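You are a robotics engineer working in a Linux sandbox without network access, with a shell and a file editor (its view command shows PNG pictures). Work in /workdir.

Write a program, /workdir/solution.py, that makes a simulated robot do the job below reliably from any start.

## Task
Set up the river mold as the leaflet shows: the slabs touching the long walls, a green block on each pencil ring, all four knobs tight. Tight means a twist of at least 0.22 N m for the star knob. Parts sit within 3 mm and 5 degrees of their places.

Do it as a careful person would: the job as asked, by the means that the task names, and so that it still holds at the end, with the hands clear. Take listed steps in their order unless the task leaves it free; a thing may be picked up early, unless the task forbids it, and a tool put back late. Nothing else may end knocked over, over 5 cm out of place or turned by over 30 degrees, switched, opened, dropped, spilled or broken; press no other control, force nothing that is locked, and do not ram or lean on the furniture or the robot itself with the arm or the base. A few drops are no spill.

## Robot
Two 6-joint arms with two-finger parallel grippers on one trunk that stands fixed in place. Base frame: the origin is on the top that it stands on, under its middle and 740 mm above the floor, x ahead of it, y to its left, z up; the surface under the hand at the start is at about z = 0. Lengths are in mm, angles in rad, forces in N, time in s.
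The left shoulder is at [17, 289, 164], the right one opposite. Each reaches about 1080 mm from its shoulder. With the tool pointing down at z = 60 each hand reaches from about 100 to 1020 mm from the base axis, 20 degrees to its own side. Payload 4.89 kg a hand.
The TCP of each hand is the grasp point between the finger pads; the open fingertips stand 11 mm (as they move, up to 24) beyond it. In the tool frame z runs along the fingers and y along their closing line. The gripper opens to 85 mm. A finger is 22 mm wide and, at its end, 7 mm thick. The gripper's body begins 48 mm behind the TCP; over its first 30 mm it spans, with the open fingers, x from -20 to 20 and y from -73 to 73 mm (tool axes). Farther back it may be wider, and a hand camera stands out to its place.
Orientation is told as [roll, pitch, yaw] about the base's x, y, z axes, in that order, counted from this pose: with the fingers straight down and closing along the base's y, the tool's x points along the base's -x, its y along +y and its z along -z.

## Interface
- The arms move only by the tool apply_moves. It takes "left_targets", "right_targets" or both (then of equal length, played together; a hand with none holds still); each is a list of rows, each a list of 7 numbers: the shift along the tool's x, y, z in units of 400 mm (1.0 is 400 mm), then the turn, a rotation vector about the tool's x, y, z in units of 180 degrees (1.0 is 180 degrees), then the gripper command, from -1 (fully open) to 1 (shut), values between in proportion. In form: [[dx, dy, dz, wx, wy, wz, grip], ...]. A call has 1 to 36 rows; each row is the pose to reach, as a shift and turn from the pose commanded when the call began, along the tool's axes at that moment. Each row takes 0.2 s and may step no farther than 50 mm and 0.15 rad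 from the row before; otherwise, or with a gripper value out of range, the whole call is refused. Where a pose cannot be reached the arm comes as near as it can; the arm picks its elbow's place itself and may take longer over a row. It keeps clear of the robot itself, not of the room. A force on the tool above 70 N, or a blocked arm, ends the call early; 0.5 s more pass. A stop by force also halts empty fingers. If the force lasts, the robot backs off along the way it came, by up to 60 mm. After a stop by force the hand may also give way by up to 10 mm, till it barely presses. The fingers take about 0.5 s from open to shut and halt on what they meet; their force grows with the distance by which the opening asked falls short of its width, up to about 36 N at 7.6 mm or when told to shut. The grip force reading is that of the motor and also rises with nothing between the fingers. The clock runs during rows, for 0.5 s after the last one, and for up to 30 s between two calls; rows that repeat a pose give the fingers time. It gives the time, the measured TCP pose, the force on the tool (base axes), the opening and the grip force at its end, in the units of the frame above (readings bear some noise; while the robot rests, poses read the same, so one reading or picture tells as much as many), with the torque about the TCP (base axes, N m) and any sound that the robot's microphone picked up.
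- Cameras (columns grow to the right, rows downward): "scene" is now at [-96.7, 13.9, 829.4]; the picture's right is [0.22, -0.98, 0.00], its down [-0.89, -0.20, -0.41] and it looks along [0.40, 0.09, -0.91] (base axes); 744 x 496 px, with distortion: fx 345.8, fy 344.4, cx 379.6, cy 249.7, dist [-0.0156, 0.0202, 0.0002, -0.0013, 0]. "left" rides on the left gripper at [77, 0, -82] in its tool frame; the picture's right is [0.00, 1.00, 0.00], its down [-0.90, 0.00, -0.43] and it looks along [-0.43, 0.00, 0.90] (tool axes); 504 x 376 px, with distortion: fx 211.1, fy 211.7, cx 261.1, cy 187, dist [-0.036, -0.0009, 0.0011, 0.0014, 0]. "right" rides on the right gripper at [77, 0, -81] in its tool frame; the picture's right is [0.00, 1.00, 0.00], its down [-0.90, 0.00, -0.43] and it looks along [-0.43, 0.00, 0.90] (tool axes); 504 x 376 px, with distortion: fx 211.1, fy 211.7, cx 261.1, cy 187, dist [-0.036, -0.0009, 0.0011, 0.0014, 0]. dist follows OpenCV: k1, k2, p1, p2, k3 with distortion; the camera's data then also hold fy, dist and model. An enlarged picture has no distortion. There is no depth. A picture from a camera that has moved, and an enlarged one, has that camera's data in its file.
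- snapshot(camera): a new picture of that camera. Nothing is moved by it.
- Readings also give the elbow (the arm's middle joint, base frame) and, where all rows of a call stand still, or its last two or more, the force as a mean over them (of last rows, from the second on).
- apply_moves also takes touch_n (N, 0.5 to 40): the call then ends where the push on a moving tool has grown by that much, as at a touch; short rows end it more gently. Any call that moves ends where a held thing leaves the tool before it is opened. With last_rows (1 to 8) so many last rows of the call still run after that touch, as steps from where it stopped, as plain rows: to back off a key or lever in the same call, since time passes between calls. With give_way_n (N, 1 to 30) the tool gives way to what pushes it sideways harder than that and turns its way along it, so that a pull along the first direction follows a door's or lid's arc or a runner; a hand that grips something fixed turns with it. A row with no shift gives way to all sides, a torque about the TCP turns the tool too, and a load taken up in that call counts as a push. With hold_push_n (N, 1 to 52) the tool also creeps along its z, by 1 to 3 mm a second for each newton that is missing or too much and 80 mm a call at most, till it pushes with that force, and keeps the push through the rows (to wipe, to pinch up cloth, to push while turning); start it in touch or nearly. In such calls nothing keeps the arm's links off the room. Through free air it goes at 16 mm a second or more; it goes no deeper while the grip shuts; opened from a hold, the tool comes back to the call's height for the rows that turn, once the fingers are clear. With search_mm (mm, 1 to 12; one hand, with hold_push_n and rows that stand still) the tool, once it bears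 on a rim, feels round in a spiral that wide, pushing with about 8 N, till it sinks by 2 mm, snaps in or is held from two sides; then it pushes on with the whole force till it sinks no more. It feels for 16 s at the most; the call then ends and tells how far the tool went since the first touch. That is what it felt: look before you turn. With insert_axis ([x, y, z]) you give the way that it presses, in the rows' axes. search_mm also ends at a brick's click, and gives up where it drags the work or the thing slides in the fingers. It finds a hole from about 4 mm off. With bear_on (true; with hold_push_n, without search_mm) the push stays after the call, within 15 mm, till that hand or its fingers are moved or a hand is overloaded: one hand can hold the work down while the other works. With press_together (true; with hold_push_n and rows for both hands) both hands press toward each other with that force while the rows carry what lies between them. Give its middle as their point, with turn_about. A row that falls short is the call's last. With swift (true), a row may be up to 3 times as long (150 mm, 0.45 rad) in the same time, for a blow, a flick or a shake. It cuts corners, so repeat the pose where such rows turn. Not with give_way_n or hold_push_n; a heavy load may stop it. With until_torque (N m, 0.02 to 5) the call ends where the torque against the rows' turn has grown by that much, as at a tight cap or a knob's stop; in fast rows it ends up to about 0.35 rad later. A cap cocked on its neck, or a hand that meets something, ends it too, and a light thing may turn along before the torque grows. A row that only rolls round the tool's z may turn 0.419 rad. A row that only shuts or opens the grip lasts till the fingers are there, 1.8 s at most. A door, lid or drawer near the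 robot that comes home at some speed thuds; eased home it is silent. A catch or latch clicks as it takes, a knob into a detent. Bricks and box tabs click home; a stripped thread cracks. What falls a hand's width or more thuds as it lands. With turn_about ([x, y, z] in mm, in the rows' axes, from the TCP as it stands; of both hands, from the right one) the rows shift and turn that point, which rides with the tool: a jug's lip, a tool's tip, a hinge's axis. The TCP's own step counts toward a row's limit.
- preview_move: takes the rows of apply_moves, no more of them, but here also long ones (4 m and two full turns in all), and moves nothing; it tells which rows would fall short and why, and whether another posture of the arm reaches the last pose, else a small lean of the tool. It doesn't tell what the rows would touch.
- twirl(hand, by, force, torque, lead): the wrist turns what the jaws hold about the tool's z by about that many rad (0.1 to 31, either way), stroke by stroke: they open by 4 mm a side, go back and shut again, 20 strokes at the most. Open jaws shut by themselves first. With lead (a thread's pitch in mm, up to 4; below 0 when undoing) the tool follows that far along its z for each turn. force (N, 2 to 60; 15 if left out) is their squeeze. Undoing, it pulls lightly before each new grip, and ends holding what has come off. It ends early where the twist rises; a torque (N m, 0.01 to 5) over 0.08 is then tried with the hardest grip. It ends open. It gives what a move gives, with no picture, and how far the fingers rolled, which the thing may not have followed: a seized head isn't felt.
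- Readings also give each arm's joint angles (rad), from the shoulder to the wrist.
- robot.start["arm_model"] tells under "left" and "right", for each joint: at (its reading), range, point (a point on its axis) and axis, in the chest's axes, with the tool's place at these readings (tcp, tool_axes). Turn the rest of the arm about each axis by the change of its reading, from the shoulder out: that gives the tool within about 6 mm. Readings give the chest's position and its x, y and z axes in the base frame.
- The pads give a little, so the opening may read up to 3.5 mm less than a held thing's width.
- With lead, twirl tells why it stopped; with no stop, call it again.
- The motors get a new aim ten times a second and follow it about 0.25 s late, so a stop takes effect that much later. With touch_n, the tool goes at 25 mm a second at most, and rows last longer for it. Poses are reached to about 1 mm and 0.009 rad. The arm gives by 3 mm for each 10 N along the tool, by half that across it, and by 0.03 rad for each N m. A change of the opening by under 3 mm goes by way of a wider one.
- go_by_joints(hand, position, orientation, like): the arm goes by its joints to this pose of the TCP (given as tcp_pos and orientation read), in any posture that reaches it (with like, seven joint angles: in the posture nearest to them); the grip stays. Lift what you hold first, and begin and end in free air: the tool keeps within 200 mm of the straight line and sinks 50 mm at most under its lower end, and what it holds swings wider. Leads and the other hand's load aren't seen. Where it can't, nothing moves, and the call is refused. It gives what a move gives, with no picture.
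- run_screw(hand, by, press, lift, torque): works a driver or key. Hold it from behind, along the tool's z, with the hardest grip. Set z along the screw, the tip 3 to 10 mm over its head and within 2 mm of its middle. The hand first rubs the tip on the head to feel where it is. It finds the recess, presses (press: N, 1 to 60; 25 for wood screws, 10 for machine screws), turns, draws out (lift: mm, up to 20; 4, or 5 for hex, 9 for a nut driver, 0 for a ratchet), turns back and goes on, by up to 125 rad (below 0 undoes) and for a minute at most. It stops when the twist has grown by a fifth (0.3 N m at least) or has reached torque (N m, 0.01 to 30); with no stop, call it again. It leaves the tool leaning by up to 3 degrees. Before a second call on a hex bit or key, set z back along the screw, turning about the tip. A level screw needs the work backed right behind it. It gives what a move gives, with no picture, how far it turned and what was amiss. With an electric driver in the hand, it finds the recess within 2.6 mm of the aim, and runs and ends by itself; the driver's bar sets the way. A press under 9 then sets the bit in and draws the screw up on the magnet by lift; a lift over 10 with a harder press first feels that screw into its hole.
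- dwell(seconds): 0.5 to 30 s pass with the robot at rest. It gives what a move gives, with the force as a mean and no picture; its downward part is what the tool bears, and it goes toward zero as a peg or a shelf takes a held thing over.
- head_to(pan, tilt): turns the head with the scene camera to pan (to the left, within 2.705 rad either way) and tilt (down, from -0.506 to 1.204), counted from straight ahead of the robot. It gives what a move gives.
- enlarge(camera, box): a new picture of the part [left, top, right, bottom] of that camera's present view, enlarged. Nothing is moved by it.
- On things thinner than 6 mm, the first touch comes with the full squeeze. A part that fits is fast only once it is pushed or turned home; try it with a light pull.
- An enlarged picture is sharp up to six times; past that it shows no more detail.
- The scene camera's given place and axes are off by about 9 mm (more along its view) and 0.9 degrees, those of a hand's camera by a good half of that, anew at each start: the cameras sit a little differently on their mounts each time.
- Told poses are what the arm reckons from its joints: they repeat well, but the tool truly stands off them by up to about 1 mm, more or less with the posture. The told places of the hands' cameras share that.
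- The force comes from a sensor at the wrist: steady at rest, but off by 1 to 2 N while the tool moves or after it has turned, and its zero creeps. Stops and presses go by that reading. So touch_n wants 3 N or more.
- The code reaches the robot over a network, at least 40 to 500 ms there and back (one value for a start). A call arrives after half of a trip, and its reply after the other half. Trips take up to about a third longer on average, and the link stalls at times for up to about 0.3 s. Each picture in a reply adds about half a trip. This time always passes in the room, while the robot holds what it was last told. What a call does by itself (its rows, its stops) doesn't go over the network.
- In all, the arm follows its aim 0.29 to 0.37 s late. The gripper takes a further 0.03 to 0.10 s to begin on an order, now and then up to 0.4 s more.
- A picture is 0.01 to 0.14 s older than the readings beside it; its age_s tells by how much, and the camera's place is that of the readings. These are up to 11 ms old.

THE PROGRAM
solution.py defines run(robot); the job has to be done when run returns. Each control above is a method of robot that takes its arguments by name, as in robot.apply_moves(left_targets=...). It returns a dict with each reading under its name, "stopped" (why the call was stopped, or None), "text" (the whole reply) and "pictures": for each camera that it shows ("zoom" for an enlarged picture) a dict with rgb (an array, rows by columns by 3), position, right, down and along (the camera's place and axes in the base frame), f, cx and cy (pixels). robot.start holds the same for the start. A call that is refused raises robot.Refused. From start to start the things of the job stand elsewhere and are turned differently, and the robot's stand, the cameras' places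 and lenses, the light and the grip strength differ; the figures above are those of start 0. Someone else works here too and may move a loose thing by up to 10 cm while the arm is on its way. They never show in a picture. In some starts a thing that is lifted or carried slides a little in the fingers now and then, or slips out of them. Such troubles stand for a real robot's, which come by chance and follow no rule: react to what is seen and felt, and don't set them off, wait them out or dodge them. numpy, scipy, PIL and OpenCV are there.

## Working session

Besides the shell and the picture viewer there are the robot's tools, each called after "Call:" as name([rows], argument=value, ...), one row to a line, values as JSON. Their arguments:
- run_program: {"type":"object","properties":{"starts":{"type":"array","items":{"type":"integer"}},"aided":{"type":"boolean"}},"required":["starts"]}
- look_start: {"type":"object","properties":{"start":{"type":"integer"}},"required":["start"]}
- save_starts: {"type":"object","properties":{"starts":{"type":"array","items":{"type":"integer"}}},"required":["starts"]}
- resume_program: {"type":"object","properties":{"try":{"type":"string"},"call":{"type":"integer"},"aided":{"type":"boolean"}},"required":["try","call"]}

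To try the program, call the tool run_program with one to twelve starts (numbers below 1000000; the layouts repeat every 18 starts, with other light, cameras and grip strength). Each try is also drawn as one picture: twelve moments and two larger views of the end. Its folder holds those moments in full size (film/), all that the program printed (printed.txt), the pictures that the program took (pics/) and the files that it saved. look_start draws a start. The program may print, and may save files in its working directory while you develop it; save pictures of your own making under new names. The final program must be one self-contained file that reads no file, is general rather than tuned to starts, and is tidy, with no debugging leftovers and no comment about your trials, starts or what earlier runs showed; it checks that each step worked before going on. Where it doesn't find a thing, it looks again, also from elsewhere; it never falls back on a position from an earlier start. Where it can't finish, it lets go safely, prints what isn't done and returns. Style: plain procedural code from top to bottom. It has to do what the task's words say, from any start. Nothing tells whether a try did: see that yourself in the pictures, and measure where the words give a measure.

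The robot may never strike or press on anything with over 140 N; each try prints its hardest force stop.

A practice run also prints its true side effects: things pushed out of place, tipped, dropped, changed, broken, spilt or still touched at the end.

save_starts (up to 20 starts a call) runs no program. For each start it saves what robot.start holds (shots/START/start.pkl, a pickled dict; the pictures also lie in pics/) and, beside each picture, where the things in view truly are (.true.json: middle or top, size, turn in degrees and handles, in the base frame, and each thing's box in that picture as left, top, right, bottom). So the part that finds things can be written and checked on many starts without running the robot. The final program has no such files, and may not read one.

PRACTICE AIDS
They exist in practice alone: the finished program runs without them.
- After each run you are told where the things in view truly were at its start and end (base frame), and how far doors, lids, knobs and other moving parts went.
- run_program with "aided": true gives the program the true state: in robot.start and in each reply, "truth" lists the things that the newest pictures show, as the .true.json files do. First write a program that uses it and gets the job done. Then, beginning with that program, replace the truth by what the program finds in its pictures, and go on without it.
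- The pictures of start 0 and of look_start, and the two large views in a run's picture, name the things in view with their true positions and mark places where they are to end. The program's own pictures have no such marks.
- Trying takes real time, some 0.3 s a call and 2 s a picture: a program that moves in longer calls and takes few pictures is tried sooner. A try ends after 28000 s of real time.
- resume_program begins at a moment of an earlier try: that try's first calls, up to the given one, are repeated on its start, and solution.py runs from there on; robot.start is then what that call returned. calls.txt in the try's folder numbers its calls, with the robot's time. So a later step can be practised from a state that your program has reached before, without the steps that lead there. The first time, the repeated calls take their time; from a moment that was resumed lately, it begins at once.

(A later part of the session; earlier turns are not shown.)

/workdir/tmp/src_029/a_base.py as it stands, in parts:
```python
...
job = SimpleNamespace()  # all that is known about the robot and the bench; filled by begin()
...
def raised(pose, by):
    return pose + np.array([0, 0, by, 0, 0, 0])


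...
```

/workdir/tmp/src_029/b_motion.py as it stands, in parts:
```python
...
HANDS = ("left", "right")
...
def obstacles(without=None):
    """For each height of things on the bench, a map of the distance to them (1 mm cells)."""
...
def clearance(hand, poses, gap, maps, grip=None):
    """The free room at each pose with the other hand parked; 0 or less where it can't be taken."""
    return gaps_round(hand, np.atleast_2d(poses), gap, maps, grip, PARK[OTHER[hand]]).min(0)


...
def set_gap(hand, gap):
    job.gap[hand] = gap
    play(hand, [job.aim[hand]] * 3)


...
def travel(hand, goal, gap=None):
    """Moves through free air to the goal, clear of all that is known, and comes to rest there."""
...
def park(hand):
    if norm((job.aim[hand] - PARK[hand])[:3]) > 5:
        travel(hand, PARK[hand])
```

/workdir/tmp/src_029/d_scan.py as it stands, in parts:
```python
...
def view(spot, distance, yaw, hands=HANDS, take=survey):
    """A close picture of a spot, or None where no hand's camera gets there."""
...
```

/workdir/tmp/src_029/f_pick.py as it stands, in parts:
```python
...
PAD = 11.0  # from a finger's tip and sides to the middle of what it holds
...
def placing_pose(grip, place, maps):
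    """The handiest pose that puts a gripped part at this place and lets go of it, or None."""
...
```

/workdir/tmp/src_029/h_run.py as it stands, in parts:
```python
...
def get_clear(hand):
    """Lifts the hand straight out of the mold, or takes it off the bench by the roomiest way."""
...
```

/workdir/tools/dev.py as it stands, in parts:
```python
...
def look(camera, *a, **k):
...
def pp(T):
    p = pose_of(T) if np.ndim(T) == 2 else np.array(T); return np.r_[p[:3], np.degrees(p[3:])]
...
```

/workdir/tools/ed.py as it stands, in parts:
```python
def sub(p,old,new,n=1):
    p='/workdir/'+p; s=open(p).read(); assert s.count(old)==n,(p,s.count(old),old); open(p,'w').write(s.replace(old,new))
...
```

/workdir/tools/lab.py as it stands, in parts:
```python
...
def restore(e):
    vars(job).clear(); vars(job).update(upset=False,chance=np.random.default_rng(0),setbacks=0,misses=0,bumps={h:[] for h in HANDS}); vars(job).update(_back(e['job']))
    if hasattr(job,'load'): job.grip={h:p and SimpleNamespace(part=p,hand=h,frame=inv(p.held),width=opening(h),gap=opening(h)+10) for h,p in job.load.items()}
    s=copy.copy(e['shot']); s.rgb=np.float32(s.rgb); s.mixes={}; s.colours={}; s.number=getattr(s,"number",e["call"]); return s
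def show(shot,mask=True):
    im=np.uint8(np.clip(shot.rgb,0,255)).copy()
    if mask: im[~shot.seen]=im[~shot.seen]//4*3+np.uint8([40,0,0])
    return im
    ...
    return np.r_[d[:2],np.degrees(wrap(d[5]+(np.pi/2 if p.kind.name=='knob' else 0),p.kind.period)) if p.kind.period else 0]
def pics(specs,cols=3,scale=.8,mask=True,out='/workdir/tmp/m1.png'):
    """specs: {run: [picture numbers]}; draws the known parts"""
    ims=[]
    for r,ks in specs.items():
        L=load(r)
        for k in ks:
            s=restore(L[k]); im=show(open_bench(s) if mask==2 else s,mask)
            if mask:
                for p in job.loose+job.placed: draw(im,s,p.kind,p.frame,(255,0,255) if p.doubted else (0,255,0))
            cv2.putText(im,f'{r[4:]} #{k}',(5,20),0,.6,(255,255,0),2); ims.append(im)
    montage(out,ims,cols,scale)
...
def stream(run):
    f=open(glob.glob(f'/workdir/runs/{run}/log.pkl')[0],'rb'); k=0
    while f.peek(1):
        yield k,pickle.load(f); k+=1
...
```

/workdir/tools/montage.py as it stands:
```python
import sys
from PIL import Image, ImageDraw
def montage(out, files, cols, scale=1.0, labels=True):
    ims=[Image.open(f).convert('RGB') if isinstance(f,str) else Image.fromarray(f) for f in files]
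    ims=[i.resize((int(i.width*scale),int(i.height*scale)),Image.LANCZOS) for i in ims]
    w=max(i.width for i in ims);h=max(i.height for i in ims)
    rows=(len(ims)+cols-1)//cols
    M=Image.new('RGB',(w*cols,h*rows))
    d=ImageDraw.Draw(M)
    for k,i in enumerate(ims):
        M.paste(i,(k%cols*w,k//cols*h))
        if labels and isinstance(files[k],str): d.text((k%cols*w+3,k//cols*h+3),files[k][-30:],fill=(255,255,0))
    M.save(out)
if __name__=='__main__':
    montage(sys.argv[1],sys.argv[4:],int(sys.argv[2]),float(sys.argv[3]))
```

```bash
cd /workdir && cat src/f_pick.py
```

```text
# ---------------------------------------------------------------- picking up

PAD = 11.0  # from a finger's tip and sides to the middle of what it holds
CLOSE_UP_ERROR = 0.5  # how much too far ahead a hand's camera places what is right under the fingers


def grips(kind, lie, awkward):
    """The ways to hold a part that lies like this, in sets of one width and opening: the hand's frames
    in the part's frame and how unhandy each is. The awkward ones are narrow, shallow or far off its middle."""
    turns, pitches, offsets, bite = [0], np.arange(-3, 8 if kind.round else 6) * 0.15, [0], kind.bite
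    if abs(lie[2, 2]) > 0.5 and kind.round:
        turns = np.arange(0, 6.2, LOBE) if kind.period else np.arange(0, 3.1, 0.26)
    if lie[2, 2] < 0.5 and kind.round:  # at a slant, so that the wrist can turn it over
        pitches, offsets, bite = [-0.62, 0.95] + [0, 0.3] * awkward, [lie[0, 2] * (19 - kind.height / 2)], 26
    elif lie[2, 2] < 0.5:  # off its middle, so that the other hand can take it over
        offsets = np.array([-32, 32] + [-55, 55] * awkward) - kind.waist
    elif not kind.round:
        offsets = [0] + [-20, 20] * (not kind.waist) + [-79, -45, 45] * awkward
    turn, flip, pitch = grid(turns, [0, np.pi], pitches).T
    rim = along_outline(kind.outline, 600)[0]
    skin = transform(lie, np.vstack([at_height(rim, z) for z in np.linspace(0, kind.height, 3)]))
    for offset, play, less in grid(offsets, [10, 6][:1 + awkward], [0, 5][:1 + awkward]):
        x = kind.waist + offset
        if abs(x) + 5 > kind.length / 2:
            continue
        across = skin[abs(skin[:, 0] - x) < PAD, 1]
        z = less + np.maximum(skin[:, 2].max() - bite + PAD, PAD * (np.cos(pitch) + abs(np.sin(pitch))) + 3)
        frames = (inv(lie) @ shift(yaw=turn) @ shift(x, (across.min() + across.max()) / 2, z, 0, pitch, flip)
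                  @ shift(z=finger_reach(np.ptp(across)) - PAD))
        slant = np.arccos(np.clip(frames[:, 2, 2], -1, 1)) if kind.round else abs(pitch)
        costs = 6 * slant + abs(pitch) + 2 * (pitch < 0)
        yield frames, costs + abs(offset) / 10 + less + 10 - play, np.ptp(across), np.ptp(across) + play


def backed_off(poses, height):
    """Poses lifted a little and then drawn back along the fingers until they are that much higher."""
    up = frame(poses)[..., :3, 2]
    return raised(poses, 12) + np.concatenate([up * (height - 12) / up[..., 2:], 0 * up], -1)


def placing_pose(grip, place, maps):
    """The handiest pose that puts a gripped part at this place and lets go of it, or None."""
    kind = grip.part.kind
    step = 0.13 if kind.round else 2 * np.pi if kind.name == "long wall" else kind.period
    poses = pose_of(place @ shift(yaw=np.arange(0, 6.2, step)) @ grip.frame)
    room = np.min([clearance(grip.hand, raised(poses, up), grip.width + 6, maps) for up in (0, 50, 100)], axis=0)
    best = np.argmax(np.minimum(room, 6) - abs(poses[:, 5]) - 100 * (room < 1))
    return poses[best] if room[best] >= 1 else None


def possible_grips(parts, hands, awkward):
    """The grips for which there is room at these parts, the handiest first."""
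    options = []
    for part in parts:
        kind, maps, near = part.kind, obstacles(part), nearer_hand(part.frame[:3, 3])
        ways = [way for lie in kind.lies if (part.frame @ inv(lie))[2, 2] > 0.65 for way in grips(kind, lie, awkward)]
        for (frames, costs, width, gap), hand in product(ways, hands):
            poses = pose_of(part.frame @ frames)
            room = clearance(hand, poses, gap, maps)
            for up in (12, 40):
                k = np.flatnonzero(room > 2)
                if len(k):
                    room[k] = np.minimum(room[k], clearance(hand, backed_off(poses[k], kind.bite + up), gap, maps))
            twist = abs(wrap(poses[:, 5] - (job.aim[hand][5] if len(hands) == 1 else 0)))
            total = costs + 4 * (hand != near) + 0.5 * twist - 0.4 * np.minimum(room, 9) + whim(len(costs))
            options += [SimpleNamespace(part=part, hand=hand, frame=frames[k], width=width, gap=gap, cost=total[k],
                                        final=False) for k in np.flatnonzero(room > 2)]
    return sorted(options, key=lambda grip: grip.cost)


def choose_grip(parts, target, hands=HANDS):
    """The handiest grip on one of the parts, or None. It is final if it can also put the part at its target."""
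    fallback = []
    for awkward in (False, True):
        options = possible_grips(parts, hands, awkward)
        for grip in [grip for grip in options if upright(grip.part) and abs(grip.frame[0, 3]) < 42][:30]:
            if target is not None:
                place = job.plate_for[grip.hand] @ target
                grip.final = placing_pose(grip, place, obstacles(grip.part)) is not None
            if grip.final:
                return grip
        fallback += options[:1]
    return fallback[0] if fallback else None


def check_hold(grip, shot, slack):
    """Makes sure by sight that the load hasn't slid far in the fingers."""
    kind = grip.part.kind
    edges, least = list(kind.edges), 0.2 if kind.colour == "black" else 0.5
    if kind.colour == "white":  # what is behind it may be as white
        edges[0], least = SimpleNamespace(**{**vars(edges[0]), "look": "changes"}), 0
    pads, held = inv(camera_frame(shot)) @ frame(job.aim[grip.hand]) @ shift(z=-12), shift(z=12) @ inv(grip.frame)
    (x, _, z, _, pitch, _), share = fit_edges([shot], edges, lambda slide, _: pads @ frame(slide) @ held,
                                              (3, 0.5, 4, 0.005, 0.07, 0.005), (8, 6, 4, 3, 2, 1.5))
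    ahead = x + 0.9 * z * kind.round  # a small part is seen at a slant
    limits = (4.5 if kind.name == "short wall" else 3, 8, 0.1)
    if share < least / slack or (np.abs([ahead, z, pitch]) > np.multiply(limits, slack)).any():
        raise Trouble(f"the {kind.name} has slid in the fingers")


def expect(part, shot):
    if shot and (part.doubted or part not in job.loose):
        if part in job.loose:
            job.loose.remove(part)
        raise Trouble(f"the {part.kind.name} isn't where it was")


def pick_up(grip):
    """Lines the fingers up over the part by sight, grips it and lifts it off the bench."""
    part, hand, name, height = grip.part, grip.hand, grip.part.kind.name, grip.part.kind.bite + 12
    park(OTHER[hand])
    travel(hand, backed_off(pose_of(part.frame @ grip.frame), height), grip.gap)
    for _ in range(3):
        expect(part, survey(hand))
        pose = pose_of(part.frame @ grip.frame)
        above = backed_off(pose, height)
        if norm((above - job.aim[hand])[:3]) < 1.5:
            break
        travel(hand, above)
    straight(hand, raised(pose, 12), pose, step=5, rest=2, touch_n=8)
    if job.aim[hand][2] > pose[2] + 3:
        part.suspect = True
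        raise Trouble(f"the fingers met something on their way to the {name}")
    set_gap(hand, 0)
    width = opening(hand)
    if abs(width - grip.width) > 3:
        set_gap(hand, max(grip.gap, width + 6))
        part.suspect = True
        raise Trouble(f"the fingers shut to {width} mm, which isn't the {name}'s width")
    look(hand)
    miss = pose_of(inv(frame(pose)) @ frame(job.aim[hand])) * (1, 0, 1, 0, 1, 0)  # the fingers undo the rest
    grip.frame, job.grip[hand] = grip.frame @ frame(miss) @ shift(x=CLOSE_UP_ERROR), grip
    job.loose.remove(part)
    if not straight(hand, raised(pose, 12), above, step=12) or not holds(hand):
        raise Trouble(f"the {name} didn't come up with the hand")


def read_grooves(wall, hand):
    """Makes sure of the side that a long wall's grooves are on."""
    for x in (-100, 100):
        if wall.grooves < 0.2:
            expect(wall, view(transform(wall.frame, [(x, 0, 44)])[0], 150, job.aim[hand][5], [hand]))
    if wall.grooves < 0.2:
        raise Trouble("the long wall's grooves can't be made out")


def drag_free(part):
    """Draws a part that is too hemmed in to be gripped into the open, with the shut fingers on its top."""
    body, maps = transform(part.frame, part.kind.body), obstacles(part)
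    low, high = body[:, 2].min(), body[:, 2].max()
    x, y, _ = middle_of(part)
    ways = at_height(np.vstack([circle(far, corners=24) for far in (35, 70, 120)]), 0)
    swept = np.linspace(0 * ways, ways, 9)[:, :, None] + body * (1, 1, 0)
    points = swept.reshape(-1, 1, 3)
    gaps = np.minimum(gap_to_things(points, {top: maps[top] for top in maps if top > low + 5}),
                      gap_to_surroundings(points) - 12).reshape(swept.shape[:3])
    rubs = (gaps <= 0).mean(2)
    costs = 20 * (rubs.max(0) - rubs[0]) + np.exp(-gaps[-1] / 25).mean(1) + norm(ways, axis=1) / 1000
    options = []
    for hand, k, yaw in product(HANDS, np.argsort(costs)[:8], np.arange(-6, 6) * np.pi / 6):
        pose, way = np.r_[x, y, high + finger_reach(0), 0, 0, yaw], np.r_[ways[k], 0, 0, 0]
        if clearance(hand, np.linspace(pose, pose + way, 6), 0, maps).min() > 3:
            options.append((costs[k] + 0.02 * abs(yaw) + 0.02 * whim(None), hand, pose, way))
    if not options:
        return
    _, hand, pose, way = min(options, key=lambda option: option[0])
    park(OTHER[hand])
    travel(hand, raised(pose, 20), 0)
    if abs(lower(hand, pose, 6)) < 6:
        straight(hand, job.aim[hand] + way, step=5, hold_push_n=8)
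        job.aim[hand], part.frame = measured(hand), frame(way) @ part.frame
    straight(hand, raised(job.aim[hand], 50), step=15, rest=2)


def make_room(parts):
    """A grip on something that hems these parts in. Failing that, one of them is dragged out."""
    wanted = KDTree(np.vstack([transform(part.frame, part.kind.body) for part in parts]))
    near = [part for part in job.loose if wanted.query(transform(part.frame, part.kind.body))[0].min() < 25]
    grip = choose_grip(near, None)
    if grip:
        return grip
    for part in near:
        part.suspect = True
    drag_free(job.chance.choice(parts))
    raise Trouble(f"a {parts[0].kind.name} was hemmed in")


def fetch(kind, target):
    """Picks up a part of this kind, first one that lies on top of things, or else what is in the fingers' way."""
    examine_suspects()
    if missing(kind):
        search([kind])
    parts = [part for part in loose(kind) if propped(part)] or loose(kind)
    if not parts:
        raise Trouble(f"no {kind.name} is to be found")
    grip = choose_grip(parts, target)
    if not grip:
        grip, target = make_room(parts), None
    part, hand = grip.part, grip.hand
    part.sharpness, yaw = 0.0, pose_of(part.frame @ grip.frame)[5]
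    expect(part, view(middle_of(part), 190 + part.kind.length / 5, yaw, [hand]))
    if part.kind.name == "long wall" and upright(part):
        read_grooves(part, hand)
    grip = choose_grip([part], target, [hand])
    if not grip:
        raise Trouble(f"no room to grip a {kind.name}")
    pick_up(grip)
    return grip


# ---------------------------------------------------------------- putting down for a better grip

def let_go(grip, place, parts):
    set_gap(grip.hand, grip.width + 6)
    job.grip[grip.hand], grip.part.frame = None, place
    parts.append(grip.part)


def dead_end(part):
    """Whether a small part lies on its side with no room for a grip that sets it upright."""
    return (part.kind.round and abs(part.frame[2, 2]) < 0.5
            and not any(grip.frame[2, 2] > 0.45 for grip in possible_grips([part], HANDS, False)))


def bare_place(grip):
    """A free and handy place on the bench for the load, as nearly upright as the grip allows."""
    kind, hand, maps = grip.part.kind, grip.hand, obstacles()
    x, y, yaw = grid(*[np.arange(low + 60, high - 60, 18) for low, high in job.bench.T], np.arange(0, 6.2, 0.39)).T
    handy = job.plate[:2, 3] + (40, 290 if hand == "left" else -290) + job.chance.uniform(-60, 60, 2)
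    spins = shift(yaw=np.arange(28 if kind.round else 1) * LOBE / 4)
    for lie in kind.lies:
        spin = spins[np.argmax((lie @ spins @ grip.frame)[:, 2, 2])]
        if (lie @ spin @ grip.frame)[2, 2] < 0.45:
            continue
        places = shift(x, y, yaw=yaw) @ lie
        poses, room = pose_of(places @ spin @ grip.frame), np.zeros(len(places))
        for some in np.array_split(np.arange(len(places)), 50):
            points = transform(places[some], kind.body[::2]) * (1, 1, 0)
            room[some] = np.minimum(gap_to_things(points, maps), gap_to_surroundings(points) - 20)
        twist = abs(abs(poses[:, 5]) - 1.6 * (lie[2, 2] < 0.5))  # a lying part may be needed from its other end
        costs = norm(poses[:, :2] - handy, axis=1) / 15 + 3 * twist - np.minimum(room, 35) + 3 * whim(len(room))
        order = np.argsort(costs + 1000 * (room < 8))[:np.count_nonzero(room >= 8)]
        ways = (poses, None), (raised(poses, 45), grip), (backed_off(poses, 60), None)
        for good in np.array_split(order, 100):
            for way, load in ways:
                good = good[clearance(hand, way[good], grip.gap, maps, load) > 4] if len(good) else good
            if len(good) and not dead_end(Part(kind, places[good[0]])):
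                return places[good[0]] @ spin
    raise Trouble(f"no free place for the {kind.name}")


def put_down(grip):
    part, hand = grip.part, grip.hand
    park(OTHER[hand])
    survey("scene")
    place = bare_place(grip)
    pose = pose_of(place @ grip.frame)
    travel(hand, raised(pose, 28 + part.kind.length / 10))
    look(hand)
    if lower(hand, pose, 6 if part.kind.round else 12, 3) > part.kind.bite + 3:
        raise Trouble(f"something is in the way of the {part.kind.name}")
    let_go(grip, place, job.loose)
    part.suspect = not upright(part)
    straight(hand, raised(job.aim[hand], 12), backed_off(pose, 60), step=15, rest=2)


def meeting(grip, held):
    """The poses of the giving and of the taking hand at which a part can pass from one grip to the other."""
    giver, taker, maps = grip.hand, OTHER[grip.hand], obstacles()
    x, y, z, roll, yaw = grid([-60, 40], np.arange(-350, 351, 100), [110, 170], np.arange(1, 8, 2) * np.pi / 4,
                              np.arange(12) * np.pi / 6).T
    places = shift(job.plate[0, 3] + x, job.plate[1, 3] + y, z, roll, 0, yaw) @ inv(grip.part.kind.middle)
    gives, takes = places @ grip.frame, places @ held
    spread = (gives - takes)[:, 1, 2] * (1 if giver == "left" else -1)
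    good = (gives[:, 2, 2] > 0.45) & (takes[:, 2, 2] > 0.45) & (spread > 0.9)
    gives, takes = pose_of(gives[good]), pose_of(takes[good])
    for k in np.argsort(norm(gives[:, :3] - job.aim[giver][:3], axis=1) + gives[:, 2] - 300 * spread[good]):
        give, take = gives[k], takes[k]
        gaps = [gaps_round(giver, give[None], 85, maps, grip, PARK[taker])]
        for hand, pose, other in (giver, give, take), (taker, take, give):
            way = drawn_back(pose, np.linspace(0, 140, 8))
            gaps += [clearance(hand, way, 85, maps), gaps_round(hand, way[-1:], 85, maps, None, other)]
        if min(gap.min() for gap in gaps) > 15:
            return give, take
    raise Trouble(f"no room to pass the {grip.part.kind.name} to the other hand")


def drawn_back(pose, by=140):
    return pose_of(frame(pose) @ shift(z=by))


def hand_over(grip):
    """Passes a long part that had fallen over to the other hand, which holds it a quarter turn more upright."""
    kind, giver, taker = grip.part.kind, grip.hand, OTHER[grip.hand]
    fingers = KDTree(transform(grip.frame, gripper_points(grip.width + 16)))
    lie = kind.lies[1 if grip.frame[2, 2] < -0.5 else 0]
    ways = [(cost, held, width) for frames, costs, width, _ in grips(kind, lie, True)
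            for held, cost in zip(frames, costs)
            if fingers.query(transform(held, gripper_points(width + 25)))[0].min() > 12]
    if not ways:
        raise Trouble(f"no room for the other hand on the {kind.name}")
    _, held, width = min(ways, key=lambda way: way[0] - way[1][0, 0] * grip.frame[0, 0])
    give, take = meeting(grip, held)
    travel(giver, give)
    check_hold(grip, look(giver), 3)
    travel(taker, drawn_back(take), min(width + 25, 85))
    look(taker)
    if straight(taker, drawn_back(take, 50)) and straight(taker, take, step=5, touch_n=10):
        set_gap(taker, 0)
    if abs(opening(taker) - width) > 4:
        set_gap(taker, min(width + 25, 85))
        straight(taker, drawn_back(take), step=20)
        raise Trouble(f"the other hand didn't get hold of the {kind.name}")
    set_gap(giver, grip.width + 16)
    job.grip = {giver: None, taker: grip}
    grip.hand, grip.frame, grip.width, grip.gap = taker, held, width, width + 10
    straight(giver, drawn_back(give), step=20, rest=2)
```

```bash
cd /workdir && grep -n "PICK short wall" runs/032_start900038/log.txt; awk '/PICK short wall right \[ ?387/{f=1} f{print; n++} n>40{exit}' runs/032_start900038/log.txt | cut -c1-260; ls runs/032_start900038 runs/032_start900038/film; ls -la runs/032_start900038/log.pkl; df -h /workdir | tail -1
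```

```text
79:PICK short wall right [ 346.08 -185.11    0.      0.02    0.    167.11] grip [  0.     0.    47.95   0.     0.   180.  ] gap 22.0 final True grooves 0.0 loose 14 t 139.4
98:PICK short wall right [387.54 -96.9   -0.02  -0.     0.   168.69] grip [  0.     0.    47.95   0.     0.   180.  ] gap 22.0 final True grooves 0.0 loose 13 t 164.7
PICK short wall right [387.54 -96.9   -0.02  -0.     0.   168.69] grip [  0.     0.    47.95   0.     0.   180.  ] gap 22.0 final True grooves 0.0 loose 13 t 164.7
   .88 t=166.8 r pick_up>travel [387.1 -97.6  80.5  -0.1  -0.4 -11.4] F [0.2, 0.1, -0.4] T [-0.01, 0.04, -0.01] w 22.1 
   .89 look#36 right pick_up>pick_up [ 0.26  0.11  0.49 -0.16 -0.46 -0.05]
   .90 t=169.8 r pick_up>pick_up [386.8 -97.2  48.    0.    0.3 -11.4] F [-0.1, -0.3, 0.1] T [0.04, -0.03, 0.0] w 22.1 
   .91 t=171.3 r pick_up>set_gap [386.8 -97.2  48.    0.    0.3 -11.4] F [0.0, 0.1, -0.2] T [0.01, -0.02, 0.01] w 12.2 
   .92 look#37 right pick_up>pick_up [-0.21  0.   -0.02  0.02  0.22 -0.21]
   .93 t=172.9 r pick_up>pick_up [386.9 -97.6  80.2   0.    0.3 -10.9] F [0.0, 0.2, -1.5] T [-0.04, 0.01, -0.02] w 12.2 
   [94 t=175.8 r insert>travel [368.7 -45.8 138.8   0.    0.1  -0.1] F [-0.1, -0.4, -0.2] T [0.06, -0.03, 0.01] w 0.0 stopped in row 8 (right hand): the held thing left the tool; the commanded pose is now the measured one
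INSERT ? NameError("name 'height' is not defined")
Setback: the right hand stopped on its way: stopped in row 8 (right hand): the held thing left the tool; the commanded pose is now the measured one
   .95 t=178.3 r free_hands>get_clear [368.3 -46.1 169.9   0.    0.1  -0.1] F [-0.4, 0.8, -0.2] T [-0.11, -0.05, -0.01] w 0.0 
   .96 look#38 left fetch>search [-0.43  0.12  0.16 -0.11 -0.12 -0.24]
   .97 look#39 right fetch>search [-0.43 -0.28 -0.08 -0.07 -0.06  0.1 ]
   .98 look#40 scene fetch>search 
   .99 t=183.9 r park>travel [ 478.9 -320.7  300.1   -0.1    0.1   -0.1] F [-0.6, 0.5, 0.3] T [-0.08, -0.05, 0.0] w 0.0 
   .100 t=187.5 l works>travel [ 25.4 656.8 193.1   0.1  20.1   0. ] F [-4.9, 1.6, -4.7] T [-0.11, -0.54, -0.07] w 84.8 
   .101 look#41 left search>view [-0.14 -0.27  0.21  0.07 -0.    0.05]
   .102 look#42 scene fetch>search 
   .103 t=191.0 l works>travel [210.6 497.4 192.7   0.1  20.1   0. ] F [-5.4, 2.1, -4.9] T [-0.18, -0.58, -0.04] w 84.8 
   .104 look#43 left search>view [-0.34  0.37  0.11  0.02 -0.    0.05]
   .105 look#44 scene fetch>search 
   .106 t=195.8 l works>travel [644.5 390.4 181.9   0.  -17.1 -30.1] F [-3.7, 3.3, -3.3] T [-0.48, -0.72, -0.11] w 84.8 
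   .107 look#45 left search>view [ 0.31 -1.12 -0.35  0.05  0.05 -0.05]
   .108 look#46 scene fetch>search 
   .109 t=202.6 l park>travel [400.7 481.1 299.2  -0.2   0.1  -0.4] F [-5.0, 2.5, -4.6] T [-0.26, -0.83, -0.13] w 84.8 
   .110 t=206.1 r works>travel [198.2  -3.4 165.1   0.1  40.2   0. ] F [-0.4, -0.1, -0.5] T [-0.03, 0.02, 0.01] w 85.1 
   .111 look#47 right search>view [ 0.15  0.01  0.07  0.01  0.02 -0.01]
   .112 look#48 scene fetch>search 
   .113 t=212.1 r works>travel [ 257.8 -427.2  164.5   -0.1   40.2   29.9] F [-1.2, 0.3, 0.3] T [-0.07, -0.12, 0.13] w 85.1 
   .114 look#49 right search>view [-0.56  0.33 -0.33 -0.23  0.03 -0.06]
   .115 look#50 scene fetch>search 
   .116 t=220.0 r works>travel [ 611.6 -187.3  234.4    0.1  -17.1   30. ] F [-0.2, -0.1, 2.1] T [-0.04, 0.01, 0.04] w 85.1 
   .117 look#51 right search>view [ 0.98 -0.43  0.19  0.02  0.08  0.03]
   .118 look#52 scene fetch>search 
   .119 t=224.9 r park>travel [ 479.1 -320.3  300.3    0.1    0.2   -0.1] F [-0.3, 0.5, 0.2] T [-0.07, -0.03, -0.01] w 85.1 
   .120 t=227.1 l works>travel [375.7 357.6 197.7  -0.2   0.1  -0.4] F [-5.0, 3.6, -4.7] T [-0.43, -0.82, -0.12] w 84.8 
   .121 look#53 left search>view [-0.69  0.65  0.31 -0.21 -0.01 -0.34]
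   .122 look#54 scene fetch>search 
   .123 look#55 left fetch>search [-0.01  0.1   0.09 -0.    0.01 -0.  ]
   .124 look#56 right fetch>search [-0.12  0.17 -0.01  0.08  0.08 -0.03]
   .125 look#57 scene fetch>search 
runs/032_start900038:
calls.txt
film
film.png
log.pkl
log.txt
pics
printed.txt
solution.py

runs/032_start900038/film:
00_0s.png
01_3516s.png
02_3833s.png
03_3918s.png
04_4024s.png
05_4159s.png
06_4231s.png
07_4296s.png
08_4347s.png
09_4402s.png
10_4465s.png
11_4493s.png
-rw-r--r-- 1 agent agent 1222538889 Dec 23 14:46 runs/032_start900038/log.pkl
/dev/vda        252G   38G   44G  47% /
```

```bash
cd /workdir && cat > tmp/a1.py <<'E'
from lab import *
ims=[]
for k,e in stream('032_start900038'):
    if k in (39,40,47):
        s=restore(e); im=show(s,False); cv2.putText(im,f'#{k}',(5,20),0,.6,(255,255,0),2); ims.append(im)
        print(k,[ (t['name'],t['centre'],t['yaw']) for t in e['truth'] if 'short' in t['name']])
    if k>47: break
montage('/workdir/tmp/m1.png',ims,2,1)
E
./py tmp/a1.py; ./ev 032_start110 | cut -c1-150
```

```text
39 [('short wall', [368.0, -46.0, 40.0], 90.0), ('short wall', [369.0, 226.0, 40.0], -90.0)]
40 [('short wall', [368.0, -46.0, 40.0], 90.0), ('short wall', [369.0, 226.0, 40.0], -90.0)]
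47 [('short wall', [368.0, -46.0, 40.0], 90.0), ('short wall', [369.0, 226.0, 40.0], -90.0)]
== /workdir/runs/032_start110
PICK long wall left [514 468 0 0 -0 4] grip [0 0 47 0 0 0] gap 30 final True
INSERT long wall 3.4
PICK long wall left [424 614 0 0 0 172] grip [0 0 47 0 0 180] gap 30 final True
INSERT long wall 0.3
PICK short wall right [344 -184 0 0 0 167] grip [0 0 47 0 0 180] gap 22 final True
INSERT short wall -0.1
PICK short wall right [386 -96 0 -0 0 168] grip [0 0 47 0 0 180] gap 22 final True
INSERT short wall -0.1
PICK slab left [361 392 0 -0 0 -1] grip [28 7 26 0 0 0] gap 57 final True
INSERT slab -0.4
PICK slab left [159 272 0 0 0 17] grip [78 6 26 0 34 0] gap 59 final False
PUT_DOWN slab [320 322 0 0 0 0]
PICK slab left [320 319 0 0 0 1] grip [28 7 26 0 0 0] gap 57 final True
INSERT ? NameError("name 'height' is not defined")
Setback: the left hand stopped on its way: r9 the held thing left the tool
EXAMINE slab 2 [342 359 31 -90 0 24]
PICK slab left [347 350 31 -90 0 24] grip [32 -41 10 90 0 0] gap 30 final False
Setback: the fingers shut to 0 mm, which isn't the slab's width
EXAMINE slab 1 [342 359 31 -90 0 24]
PICK slab left [347 350 31 -90 0 24] grip [32 -41 10 90 0 0] gap 30 final False
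Setback: the fingers shut to 0 mm, which isn't the slab's width
EXAMINE slab 1 [343 359 31 -90 0 24]
PICK slab left [347 350 31 -90 0 24] grip [32 -41 10 90 0 0] gap 30 final False
Setback: the fingers shut to 0 mm, which isn't the slab's width
EXAMINE slab 1 [343 359 31 -90 0 24]
PICK slab left [346 350 31 -90 0 24] grip [33 -41 10 90 0 8] gap 30 final False
Setback: the fingers shut to 0 mm, which isn't the slab's width
EXAMINE slab 2 [344 356 31 -89 0 23]
PICK slab left [349 347 31 -89 0 23] grip [33 -41 10 90 0 8] gap 30 final False
Setback: the fingers shut to 0 mm, which isn't the slab's width
EXAMINE slab 1 [344 356 31 -90 0 23]
PICK slab left [348 347 31 -90 0 23] grip [32 -41 10 90 0 0] gap 30 final False
Setback: the fingers shut to 0 mm, which isn't the slab's width
EXAMINE slab 2 [344 356 31 -89 0 23]
PICK slab left [348 347 31 -89 0 23] grip [32 -41 10 90 0 0] gap 30 final False
Setback: the fingers shut to 0 mm, which isn't the slab's width
EXAMINE slab 2 [344 356 31 -90 0 23]
PICK slab left [348 347 31 -89 0 23] grip [30 -41 10 90 0 -8] gap 30 final False
Setback: the fingers shut to 0 mm, which isn't the slab's width
EXAMINE slab 1 [344 356 31 -89 0 23]
PICK slab left [348 347 31 -89 0 23] grip [33 -41 10 90 0 8] gap 30 final False
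Setback: the fingers shut to 0 mm, which isn't the slab's width
EXAMINE slab 2 [344 356 30 -90 0 23]
PICK slab left [349 347 30 -90 0 23] grip [32 -41 10 90 0 0] gap 30 final False
Setback: the fingers shut to 0 mm, which isn't the slab's width
EXAMINE slab 1 [344 356 31 -90 0 23]
PICK slab left [348 347 31 -90 0 23] grip [32 -41 10 90 0 0] gap 30 final False
Setback: the fingers shut to 0 mm, which isn't the slab's width
EXAMINE slab 2 [344 356 31 -90 0 23]
PICK slab left [348 346 31 -90 0 23] grip [-30 -41 10 90 0 8] gap 30 final False
PUT_DOWN slab [356 -182 0 0 0 0]
PICK slab right [357 -181 0 -0 0 -0] grip [28 7 26 0 0 180] gap 57 final True
INSERT slab -0.2
PICK block right [230 32 0 0 0 -14] grip [0 0 29 0 0 14] gap 40 final True
INSERT block -0.2
EXAMINE block 2 [225 93 11 0 0 84]
PICK block right [491 -375 0 -0 0 -7] grip [0 0 29 0 0 0] gap 40 final True
INSERT block -0.0
PICK block right [225 93 0 -0 0 81] grip [0 0 29 0 0 -90] gap 40 final True
INSERT block -0.4
PICK block right [194 -24 0 -0 0 -20] grip [0 0 29 0 0 29] gap 40 final True
INSERT block -0.7
EXAMINE knob 1 [150 -222 9 0 -0 -54]
PICK bar right [347 -331 0 0 0 3] grip [0 0 26 0 0 0] gap 36 final True
INSERT bar 3.4
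PICK bar right [550 -251 0 0 0 14] grip [0 0 26 0 0 0] gap 36 final True
INSERT bar -0.1
PICK knob right [304 -260 0 0 -0 7] grip [0 0 26 0 0 0] gap 46 final True
INSERT knob -0.5
PICK knob right [180 -93 0 0 -0 19] grip [1 -1 26 0 8 -25] gap 46 final True
INSERT knob -0.1
PICK knob right [150 -222 0 0 -0 -55] grip [0 1 26 0 8 128] gap 46 final True
INSERT knob 0.6
PICK knob right [397 -435 0 0 -0 15] grip [3 0 27 0 17 25] gap 46 final True
INSERT knob 0.2
```

View /workdir/tmp/m1.png

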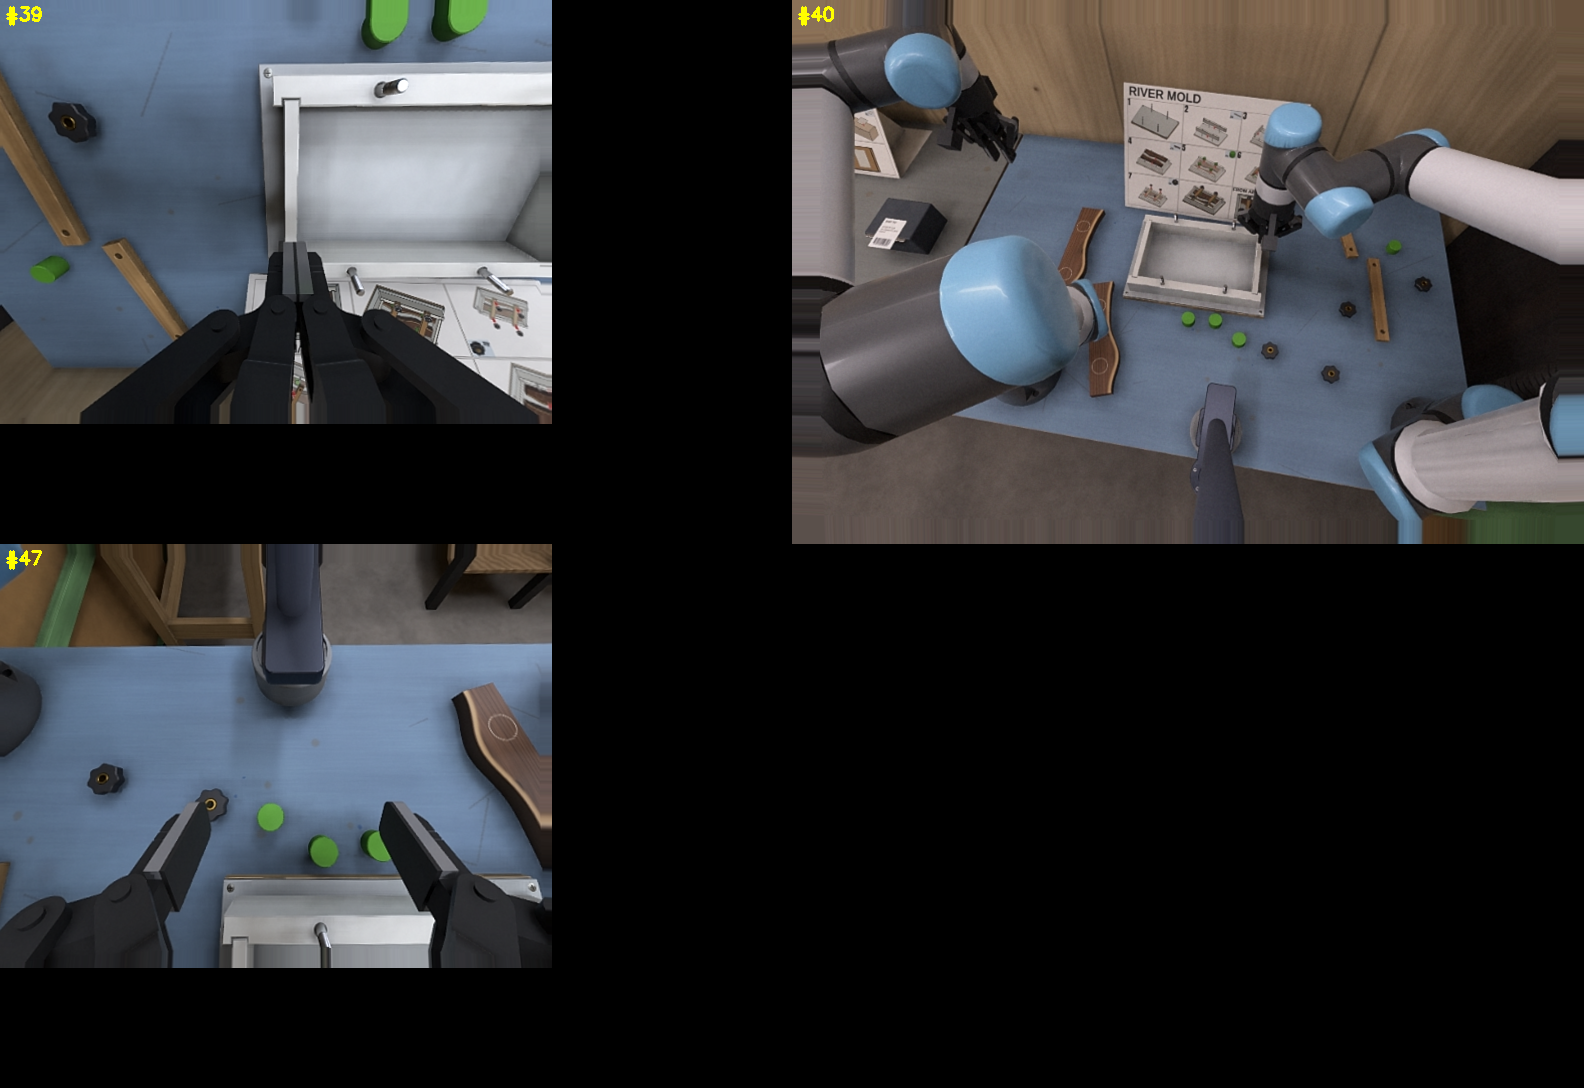

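```bash
cd /workdir && for r in runs/0{1[0-9],20,32}_*; do [ -f $r/log.txt ] && awk -v R=$r '/^PICK/{k=$2" "$3; t=$NF} /left the tool; the/ && /^   \[/{print R, k, "pick t="t, $0}' $r/log.txt | sed 's/F \[.*stopped in//; s/(.*//; s/runs\///' | cut -c1-150; done; rm -f runs/032_start900038/log.pkl.bak
```

```text
010_start15  pick t=    [110 apply_moves t=193.5] stopped in row 2 
010_start2  pick t=    [58 apply_moves t=110.0] heard: thud | stopped in row 8 
012_start1 short wall pick t=157.0    [85 t=167.7 r carry>travel [ 366.1 -125.3   80.5    0.2    0.1   17.4]  row 1 
012_start7 long wall pick t=163.8    [88 t=174.6 l carry>travel [401.1 544.4 164.1   0.3   0.2   0.7]  row 8 
012_start7 long wall pick t=180.6    [100 t=190.1 l carry>travel [414.  604.   79.6   0.3   0.2  13. ]  row 2 
013_start3 slab left pick t=252.0    [148 t=262.1 l pick_up>pick_up [305.5 393.   51.6   0.1   8.9   8. ]  row 3 
018_start28 long wall pick t=217.5    [117 t=229.4 r insert>travel [ 261.8 -137.3  110.5    0.1   -0.7  -42.9]  row 9 
018_start28 long wall pick t=361.4    [175 t=377.3 r hand_over>travel [ 547.5 -205.6  146.6   -0.6   10.9   99.3]  row 11 
019_start17 bar right pick t=540.3    [313 t=550.4 r insert>travel [ 457.8 -155.1  149.    -0.3   -0.3  -15.5]  row 8 
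019_start39 slab left pick t=215.9    [118 t=227.6 l insert>travel [401.8 264.7 145.6   0.3   0.4 -18.9]  row 9 
019_start39 slab left pick t=291.8    [160 t=303.2 l insert>travel [310.6 339.5 146.6   0.    8.8 -10.7]  row 9 
019_start39 slab left pick t=527.8    [263 t=542.2 l free_hands>get_clear [381.2 422.   71.    0.   34.4  88.4]  row 7 
019_start40 bar right pick t=413.0    [256 t=421.7 r free_hands>get_clear [ 485.8 -275.3   50.7    0.     0.3    2.9]  row 2 
019_start47 slab left pick t=216.6    [134 t=226.6 l insert>travel [373.4 286.4 147.5   0.3  -0.4  19.8]  row 8 
019_start47 knob right pick t=1057.3    [376 t=1066.6 r pick_up>pick_up [ 171.3 -321.8   53.1    0.1   51.9   50.1]  row 4 
020_start101 slab left pick t=199.5    [109 t=211.1 l insert>travel [419.6 353.7 146.3   0.3   0.1 -16.4]  row 8 
020_start101 slab left pick t=231.6    [127 t=243.8 l insert>travel [418.5 267.2 146.6  -0.1   0.1 -36.1]  row 12 
020_start103 short wall pick t=179.2    [106 t=190.4 r free_hands>get_clear [ 478.9 -425.    81.     0.3    8.5  -12.9]  row 1 
020_start103 slab left pick t=306.0    [171 t=316.9 l insert>travel [377.5 268.4 146.6   0.5   0.2 -16.3]  row 9 
020_start103 slab left pick t=381.6    [213 t=392.5 l insert>travel [360.  277.1 146.4   0.3  -0.2  23.2]  row 9 
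032_start110 slab left pick t=310.5    [173 t=322.1 l insert>travel [345.3 276.4 145.9   0.3  -0.2  24.5]  row 9 
032_start70021 short wall pick t=165.0    [86 t=177.4 r insert>travel [366.8 -32.3 169.3  -0.4   0.2  12.8]  row 9 
032_start900038 short wall pick t=164.7    [94 t=175.8 r insert>travel [368.7 -45.8 138.8   0.    0.1  -0.1]  row 8 
```

```bash
cd /workdir && awk '/PICK slab left \[347/{f=1} f{print; n++} n>24{exit}' runs/032_start110/log.txt | cut -c1-230
```

```text
PICK slab left [347.2  350.05  31.58 -90.    -0.    24.34] grip [ 32.   -41.47  10.    90.     0.     0.  ] gap 30.0 final False grooves 0.0 loose 11 t 347.8
   .185 t=350.8 l pick_up>travel [370.8 373.6  98.5   0.2   0.   24.3] F [-1.1, 0.1, -0.4] T [-0.03, -0.13, 0.0] w 29.6 
   .186 look#75 left pick_up>pick_up [-1.51  0.69 -0.18  0.23 -0.04 -0.06]
   .187 t=352.9 l pick_up>travel [373.1 373.2  98.4   0.2   0.   24.3] F [-0.8, 1.0, -0.2] T [-0.15, -0.1, 0.0] w 29.6 
   .188 look#76 left pick_up>pick_up [ 0.35 -0.23 -0.06  0.23 -0.04 -0.08]
   .189 t=355.6 l pick_up>pick_up [373.4 373.5  72.6  -0.3   0.   24.3] F [1.5, -0.2, 1.0] T [0.03, 0.23, 0.0] w 29.6 
   .190 t=357.2 l pick_up>set_gap [373.4 373.5  72.6  -0.3   0.   24.3] F [1.8, -0.8, 1.2] T [0.12, 0.26, 0.01] w 0.0 
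   .191 t=358.8 l pick_up>set_gap [373.4 373.5  72.5  -0.3   0.   24.3] F [1.3, -0.5, 0.9] T [0.09, 0.2, 0.01] w 30.0 
Setback: the fingers shut to 0.0 mm, which isn't the slab's width
   .192 t=361.4 l free_hands>get_clear [373.2 373.2  99.1  -0.3   0.   24.3] F [-1.0, -0.4, -0.4] T [0.06, -0.16, -0.02] w 30.0 
   .193 t=365.6 l works>travel [340.5 369.2 194.8  -0.3  -0.4 -65.6] F [1.2, -1.4, -2.8] T [0.24, 0.09, -0.04] w 85.1 
   .194 look#77 left examine>view [ 1.14  0.73  0.3  -0.3  -0.39  0.02]
   .195 t=370.1 l works>travel [334.9 356.5 194.5   0.1  -0.1  24.5] F [-0.6, -0.1, -0.5] T [0.01, -0.1, -0.01] w 85.1 
   .196 look#78 left examine>view [-0.35  0.03 -0.15  0.1  -0.13  0.13]
   .197 t=373.8 l works>travel [342.2 350.8 195.3   0.3  -0.2  84.1] F [-2.0, 0.6, 0.5] T [-0.12, -0.24, -0.02] w 85.1 
   .198 look#79 left examine>view [-0.37 -0.5   0.16  0.32 -0.13 -0.21]
EXAMINE slab 1.94 [342.86 359.3   31.51 -90.01   0.    24.35]
   .199 t=382.4 l works>travel [293.8 337.  180.6  -0.2 -17.2  24.4] F [0.0, -0.3, -0.4] T [0.05, -0.01, -0.03] w 85.1 
   .200 look#80 left fetch>view [ 0.51 -0.28 -0.55 -0.2  -0.07  0.09]
PICK slab left [347.96 350.71  31.49 -90.01   0.    24.3 ] grip [ 32.   -41.47  10.    90.     0.     0.  ] gap 30.0 final False grooves 0.0 loose 11 t 382.4
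   .201 t=385.6 l pick_up>travel [373.  373.8  98.5   0.2  -0.3  24.4] F [-1.5, -0.4, -1.2] T [0.05, -0.24, -0.02] w 30.0 
   .202 look#81 left pick_up>pick_up [-0.01  0.36  0.02  0.16 -0.28  0.14]
   .203 t=388.3 l pick_up>pick_up [373.4 374.1  72.6  -0.3   0.3  24.4] F [1.0, -0.1, 0.6] T [0.01, 0.16, 0.02] w 30.0 
   .204 t=390.1 l pick_up>set_gap [373.4 374.1  72.6  -0.3   0.3  24.4] F [1.4, -0.2, 0.8] T [0.02, 0.2, 0.01] w 0.0 
   .205 t=391.7 l pick_up>set_gap [373.4 374.1  72.6  -0.3   0.3  24.4] F [1.2, 0.0, 0.5] T [0.0, 0.17, 0.02] w 30.0 
```

```bash
cd /workdir && cat tools/x8.py; cat tools/x1.py; cat build.sh tools/ed.py; ./ev 032_start70021 | sed -n 5,16p; du -sh runs
```

```text
# recovery test: lets go of parts early in some carries
DICE = []; DROP = [None]
_fetch = fetch
def fetch(kind, target):
    if not DICE: DICE.append(np.random.default_rng(int(abs(job.fix['left'][0]) * 1e4)))
    grip = _fetch(kind, target)
    if grip.final and job.setbacks < 2 and DICE[0].random() < {"knob": 0.4, "block": 0.3}.get(kind.name, 0.15):
        DROP[0] = DICE[0].choice([2, 3, 3, 4, 4, 5])
    return grip
_play, _rows_for = play, rows_for
def rows_for(hand, path):
    rows = _rows_for(hand, path)
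    for row in rows[DROP[0]:] if DROP[0] else []:
        row[6] = 1 - (job.grip[hand].width + 8) / 42.4
    return rows
def play(hand, path, **options):
    if not DROP[0] or len(path) < DROP[0] + 1:
        DROP[0] = None
        return _play(hand, path, **options)
    _play(hand, (path + path[-1:] * 3)[:DROP[0] + 3], **options)
    print('TIP', job.grip[hand].part.kind.name, DROP[0], pp(job.aim[hand])); DROP[0] = None
    set_gap(hand, 0); job.stopped = 'let go on purpose'
    return False
def tighten(grip, place):
    pass
_set_up = set_up
def set_up(kind, target):
    try:
        _set_up(kind, target)
    except Trouble:
        job.setbacks = 0
        for hand, yaw in (('right', -1.5), ('right', 0), ('right', 1.5), ('left', 0)):
            view(job.plate[:3, 3] + (0, 0, 30), 300, yaw, [hand], take=look)
        raise
_search = search
def search(kinds):
    if getattr(DEV, 'searches', 0) > 1: raise Trouble('given up')
    _search(kinds)
    DEV.searches = getattr(DEV, 'searches', 0) + 1 if any(map(missing, kinds)) and not loose(kinds[0]) else 0
def run(robot):
    begin(robot); resume('/workdir/runs/016_start5/log.pkl', 44); job.reply = robot.start
    h = 'left'; job.aim[h] = measured(h); look(h)
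    for z in (80, 100, 115, 130, 145):
        straight(h, np.r_[312.2, 322.9, z, 0, 0, 0.012], rest=2)
    look(h); look('scene')
    a = job.aim[h].copy(); b = np.r_[400.7, 61.7, 145, 0, 0, -np.pi / 2]
    for t in (.05, .1, .15, .2, .3, .4, .6):
        straight(h, a + t * (b - a), rest=2)
#!/bin/sh
# usage: build.sh [extra files]
cd /workdir && cat src/*.py "$@" > solution.py
def sub(p,old,new,n=1):
    p='/workdir/'+p; s=open(p).read(); assert s.count(old)==n,(p,s.count(old),old); open(p,'w').write(s.replace(old,new))
def put(p,name,new):
    """replace top-level def by name"""
    import re
    p='/workdir/'+p; s=open(p).read(); a=s.index('def '+name+'('); m=re.search(r'\n\n+(?=\S)|\n*\Z',s[a:]); open(p,'w').write(s[:a]+new.strip('\n')+s[a+m.start():])
INSERT long wall 0.2
PICK short wall right [366 -124 0 -0 0 17] grip [0 0 47 0 0 0] gap 22 final True
INSERT ? NameError("name 'height' is not defined")
Setback: the right hand stopped on its way: r9 the held thing left the tool
EXAMINE short wall 0 [515 677 43]
EXAMINE short wall 2 [371 -126 22 0 0 16]
PICK short wall right [372 -125 0 0 0 17] grip [0 0 47 0 0 0] gap 22 final True
INSERT short wall 0.2
PICK short wall right [202 -64 0 0 0 57] grip [1 0 47 0 8 0] gap 22 final True
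INSERT short wall 0.1
PICK slab left [391 316 0 -0 0 179] grip [28 7 26 0 0 180] gap 57 final True
INSERT slab -0.1
35G	runs
```

```bash
cd /workdir && rm -f runs/032_start900038/log.pkl && cat > tmp/e1.py <<'E'
from ed import *
sub('src/f_pick.py','''        across = skin[abs(skin[:, 0] - x) < PAD, 1]
        z = less + np.maximum(skin[:, 2].max() - bite + PAD, PAD * (np.cos(pitch) + abs(np.sin(pitch))) + 3)
''','''        _, across, heights = skin[abs(skin[:, 0] - x) < PAD].T
        z = less + np.maximum(heights.max() - bite + PAD, PAD * (np.cos(pitch) + abs(np.sin(pitch))) + 3)
''')
E
PYTHONPATH=tools python3 tmp/e1.py && cat > tools/x9.py <<'E'


# data collection: lets go of a wall over the mold and takes pictures of it
_insert = insert
class Done(BaseException): pass
def insert(grip, place):
    dice = np.random.default_rng(int(abs(job.fix['left'][0]) * 1e4))
    if len(job.placed) < dice.choice([0, 1, 2, 2, 2, 2, 3, 3]):
        return _insert(grip, place)
    hand, kind = grip.hand, grip.part.kind
    pose = raised(placing_pose(grip, place, obstacles()), kind.depth + 28)
    for _ in range(50):
        inward = (job.plate - place)[:2, 3]
        goal = pose + np.r_[inward * dice.uniform(0.05, 0.8) + dice.uniform(-30, 30, 2), dice.uniform(0, 25), 0, 0, dice.uniform(-0.7, 0.7) * (1 if kind.length < 200 else 0.3)]
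        if clearance(hand, goal, grip.width, obstacles(), grip)[0] > 3: break
    travel(hand, goal)
    set_gap(hand, grip.width + 8); print('TIP', kind.name, pp(goal)); job.grip[hand] = None; job.upset = True
    get_clear(hand)
    for yaw in (0, 1.5, -1.5):
        view(np.r_[goal[:2], 30], 260, yaw, take=look)
    for h in HANDS: park(h)
    look('scene')
    print([t for t in DEV.truth if 'wall' in t['name']])
    raise Done()
E
./build.sh tools/x9.py tools/dev.py && python3 -c "import solution"
```

```text
(no output)
```

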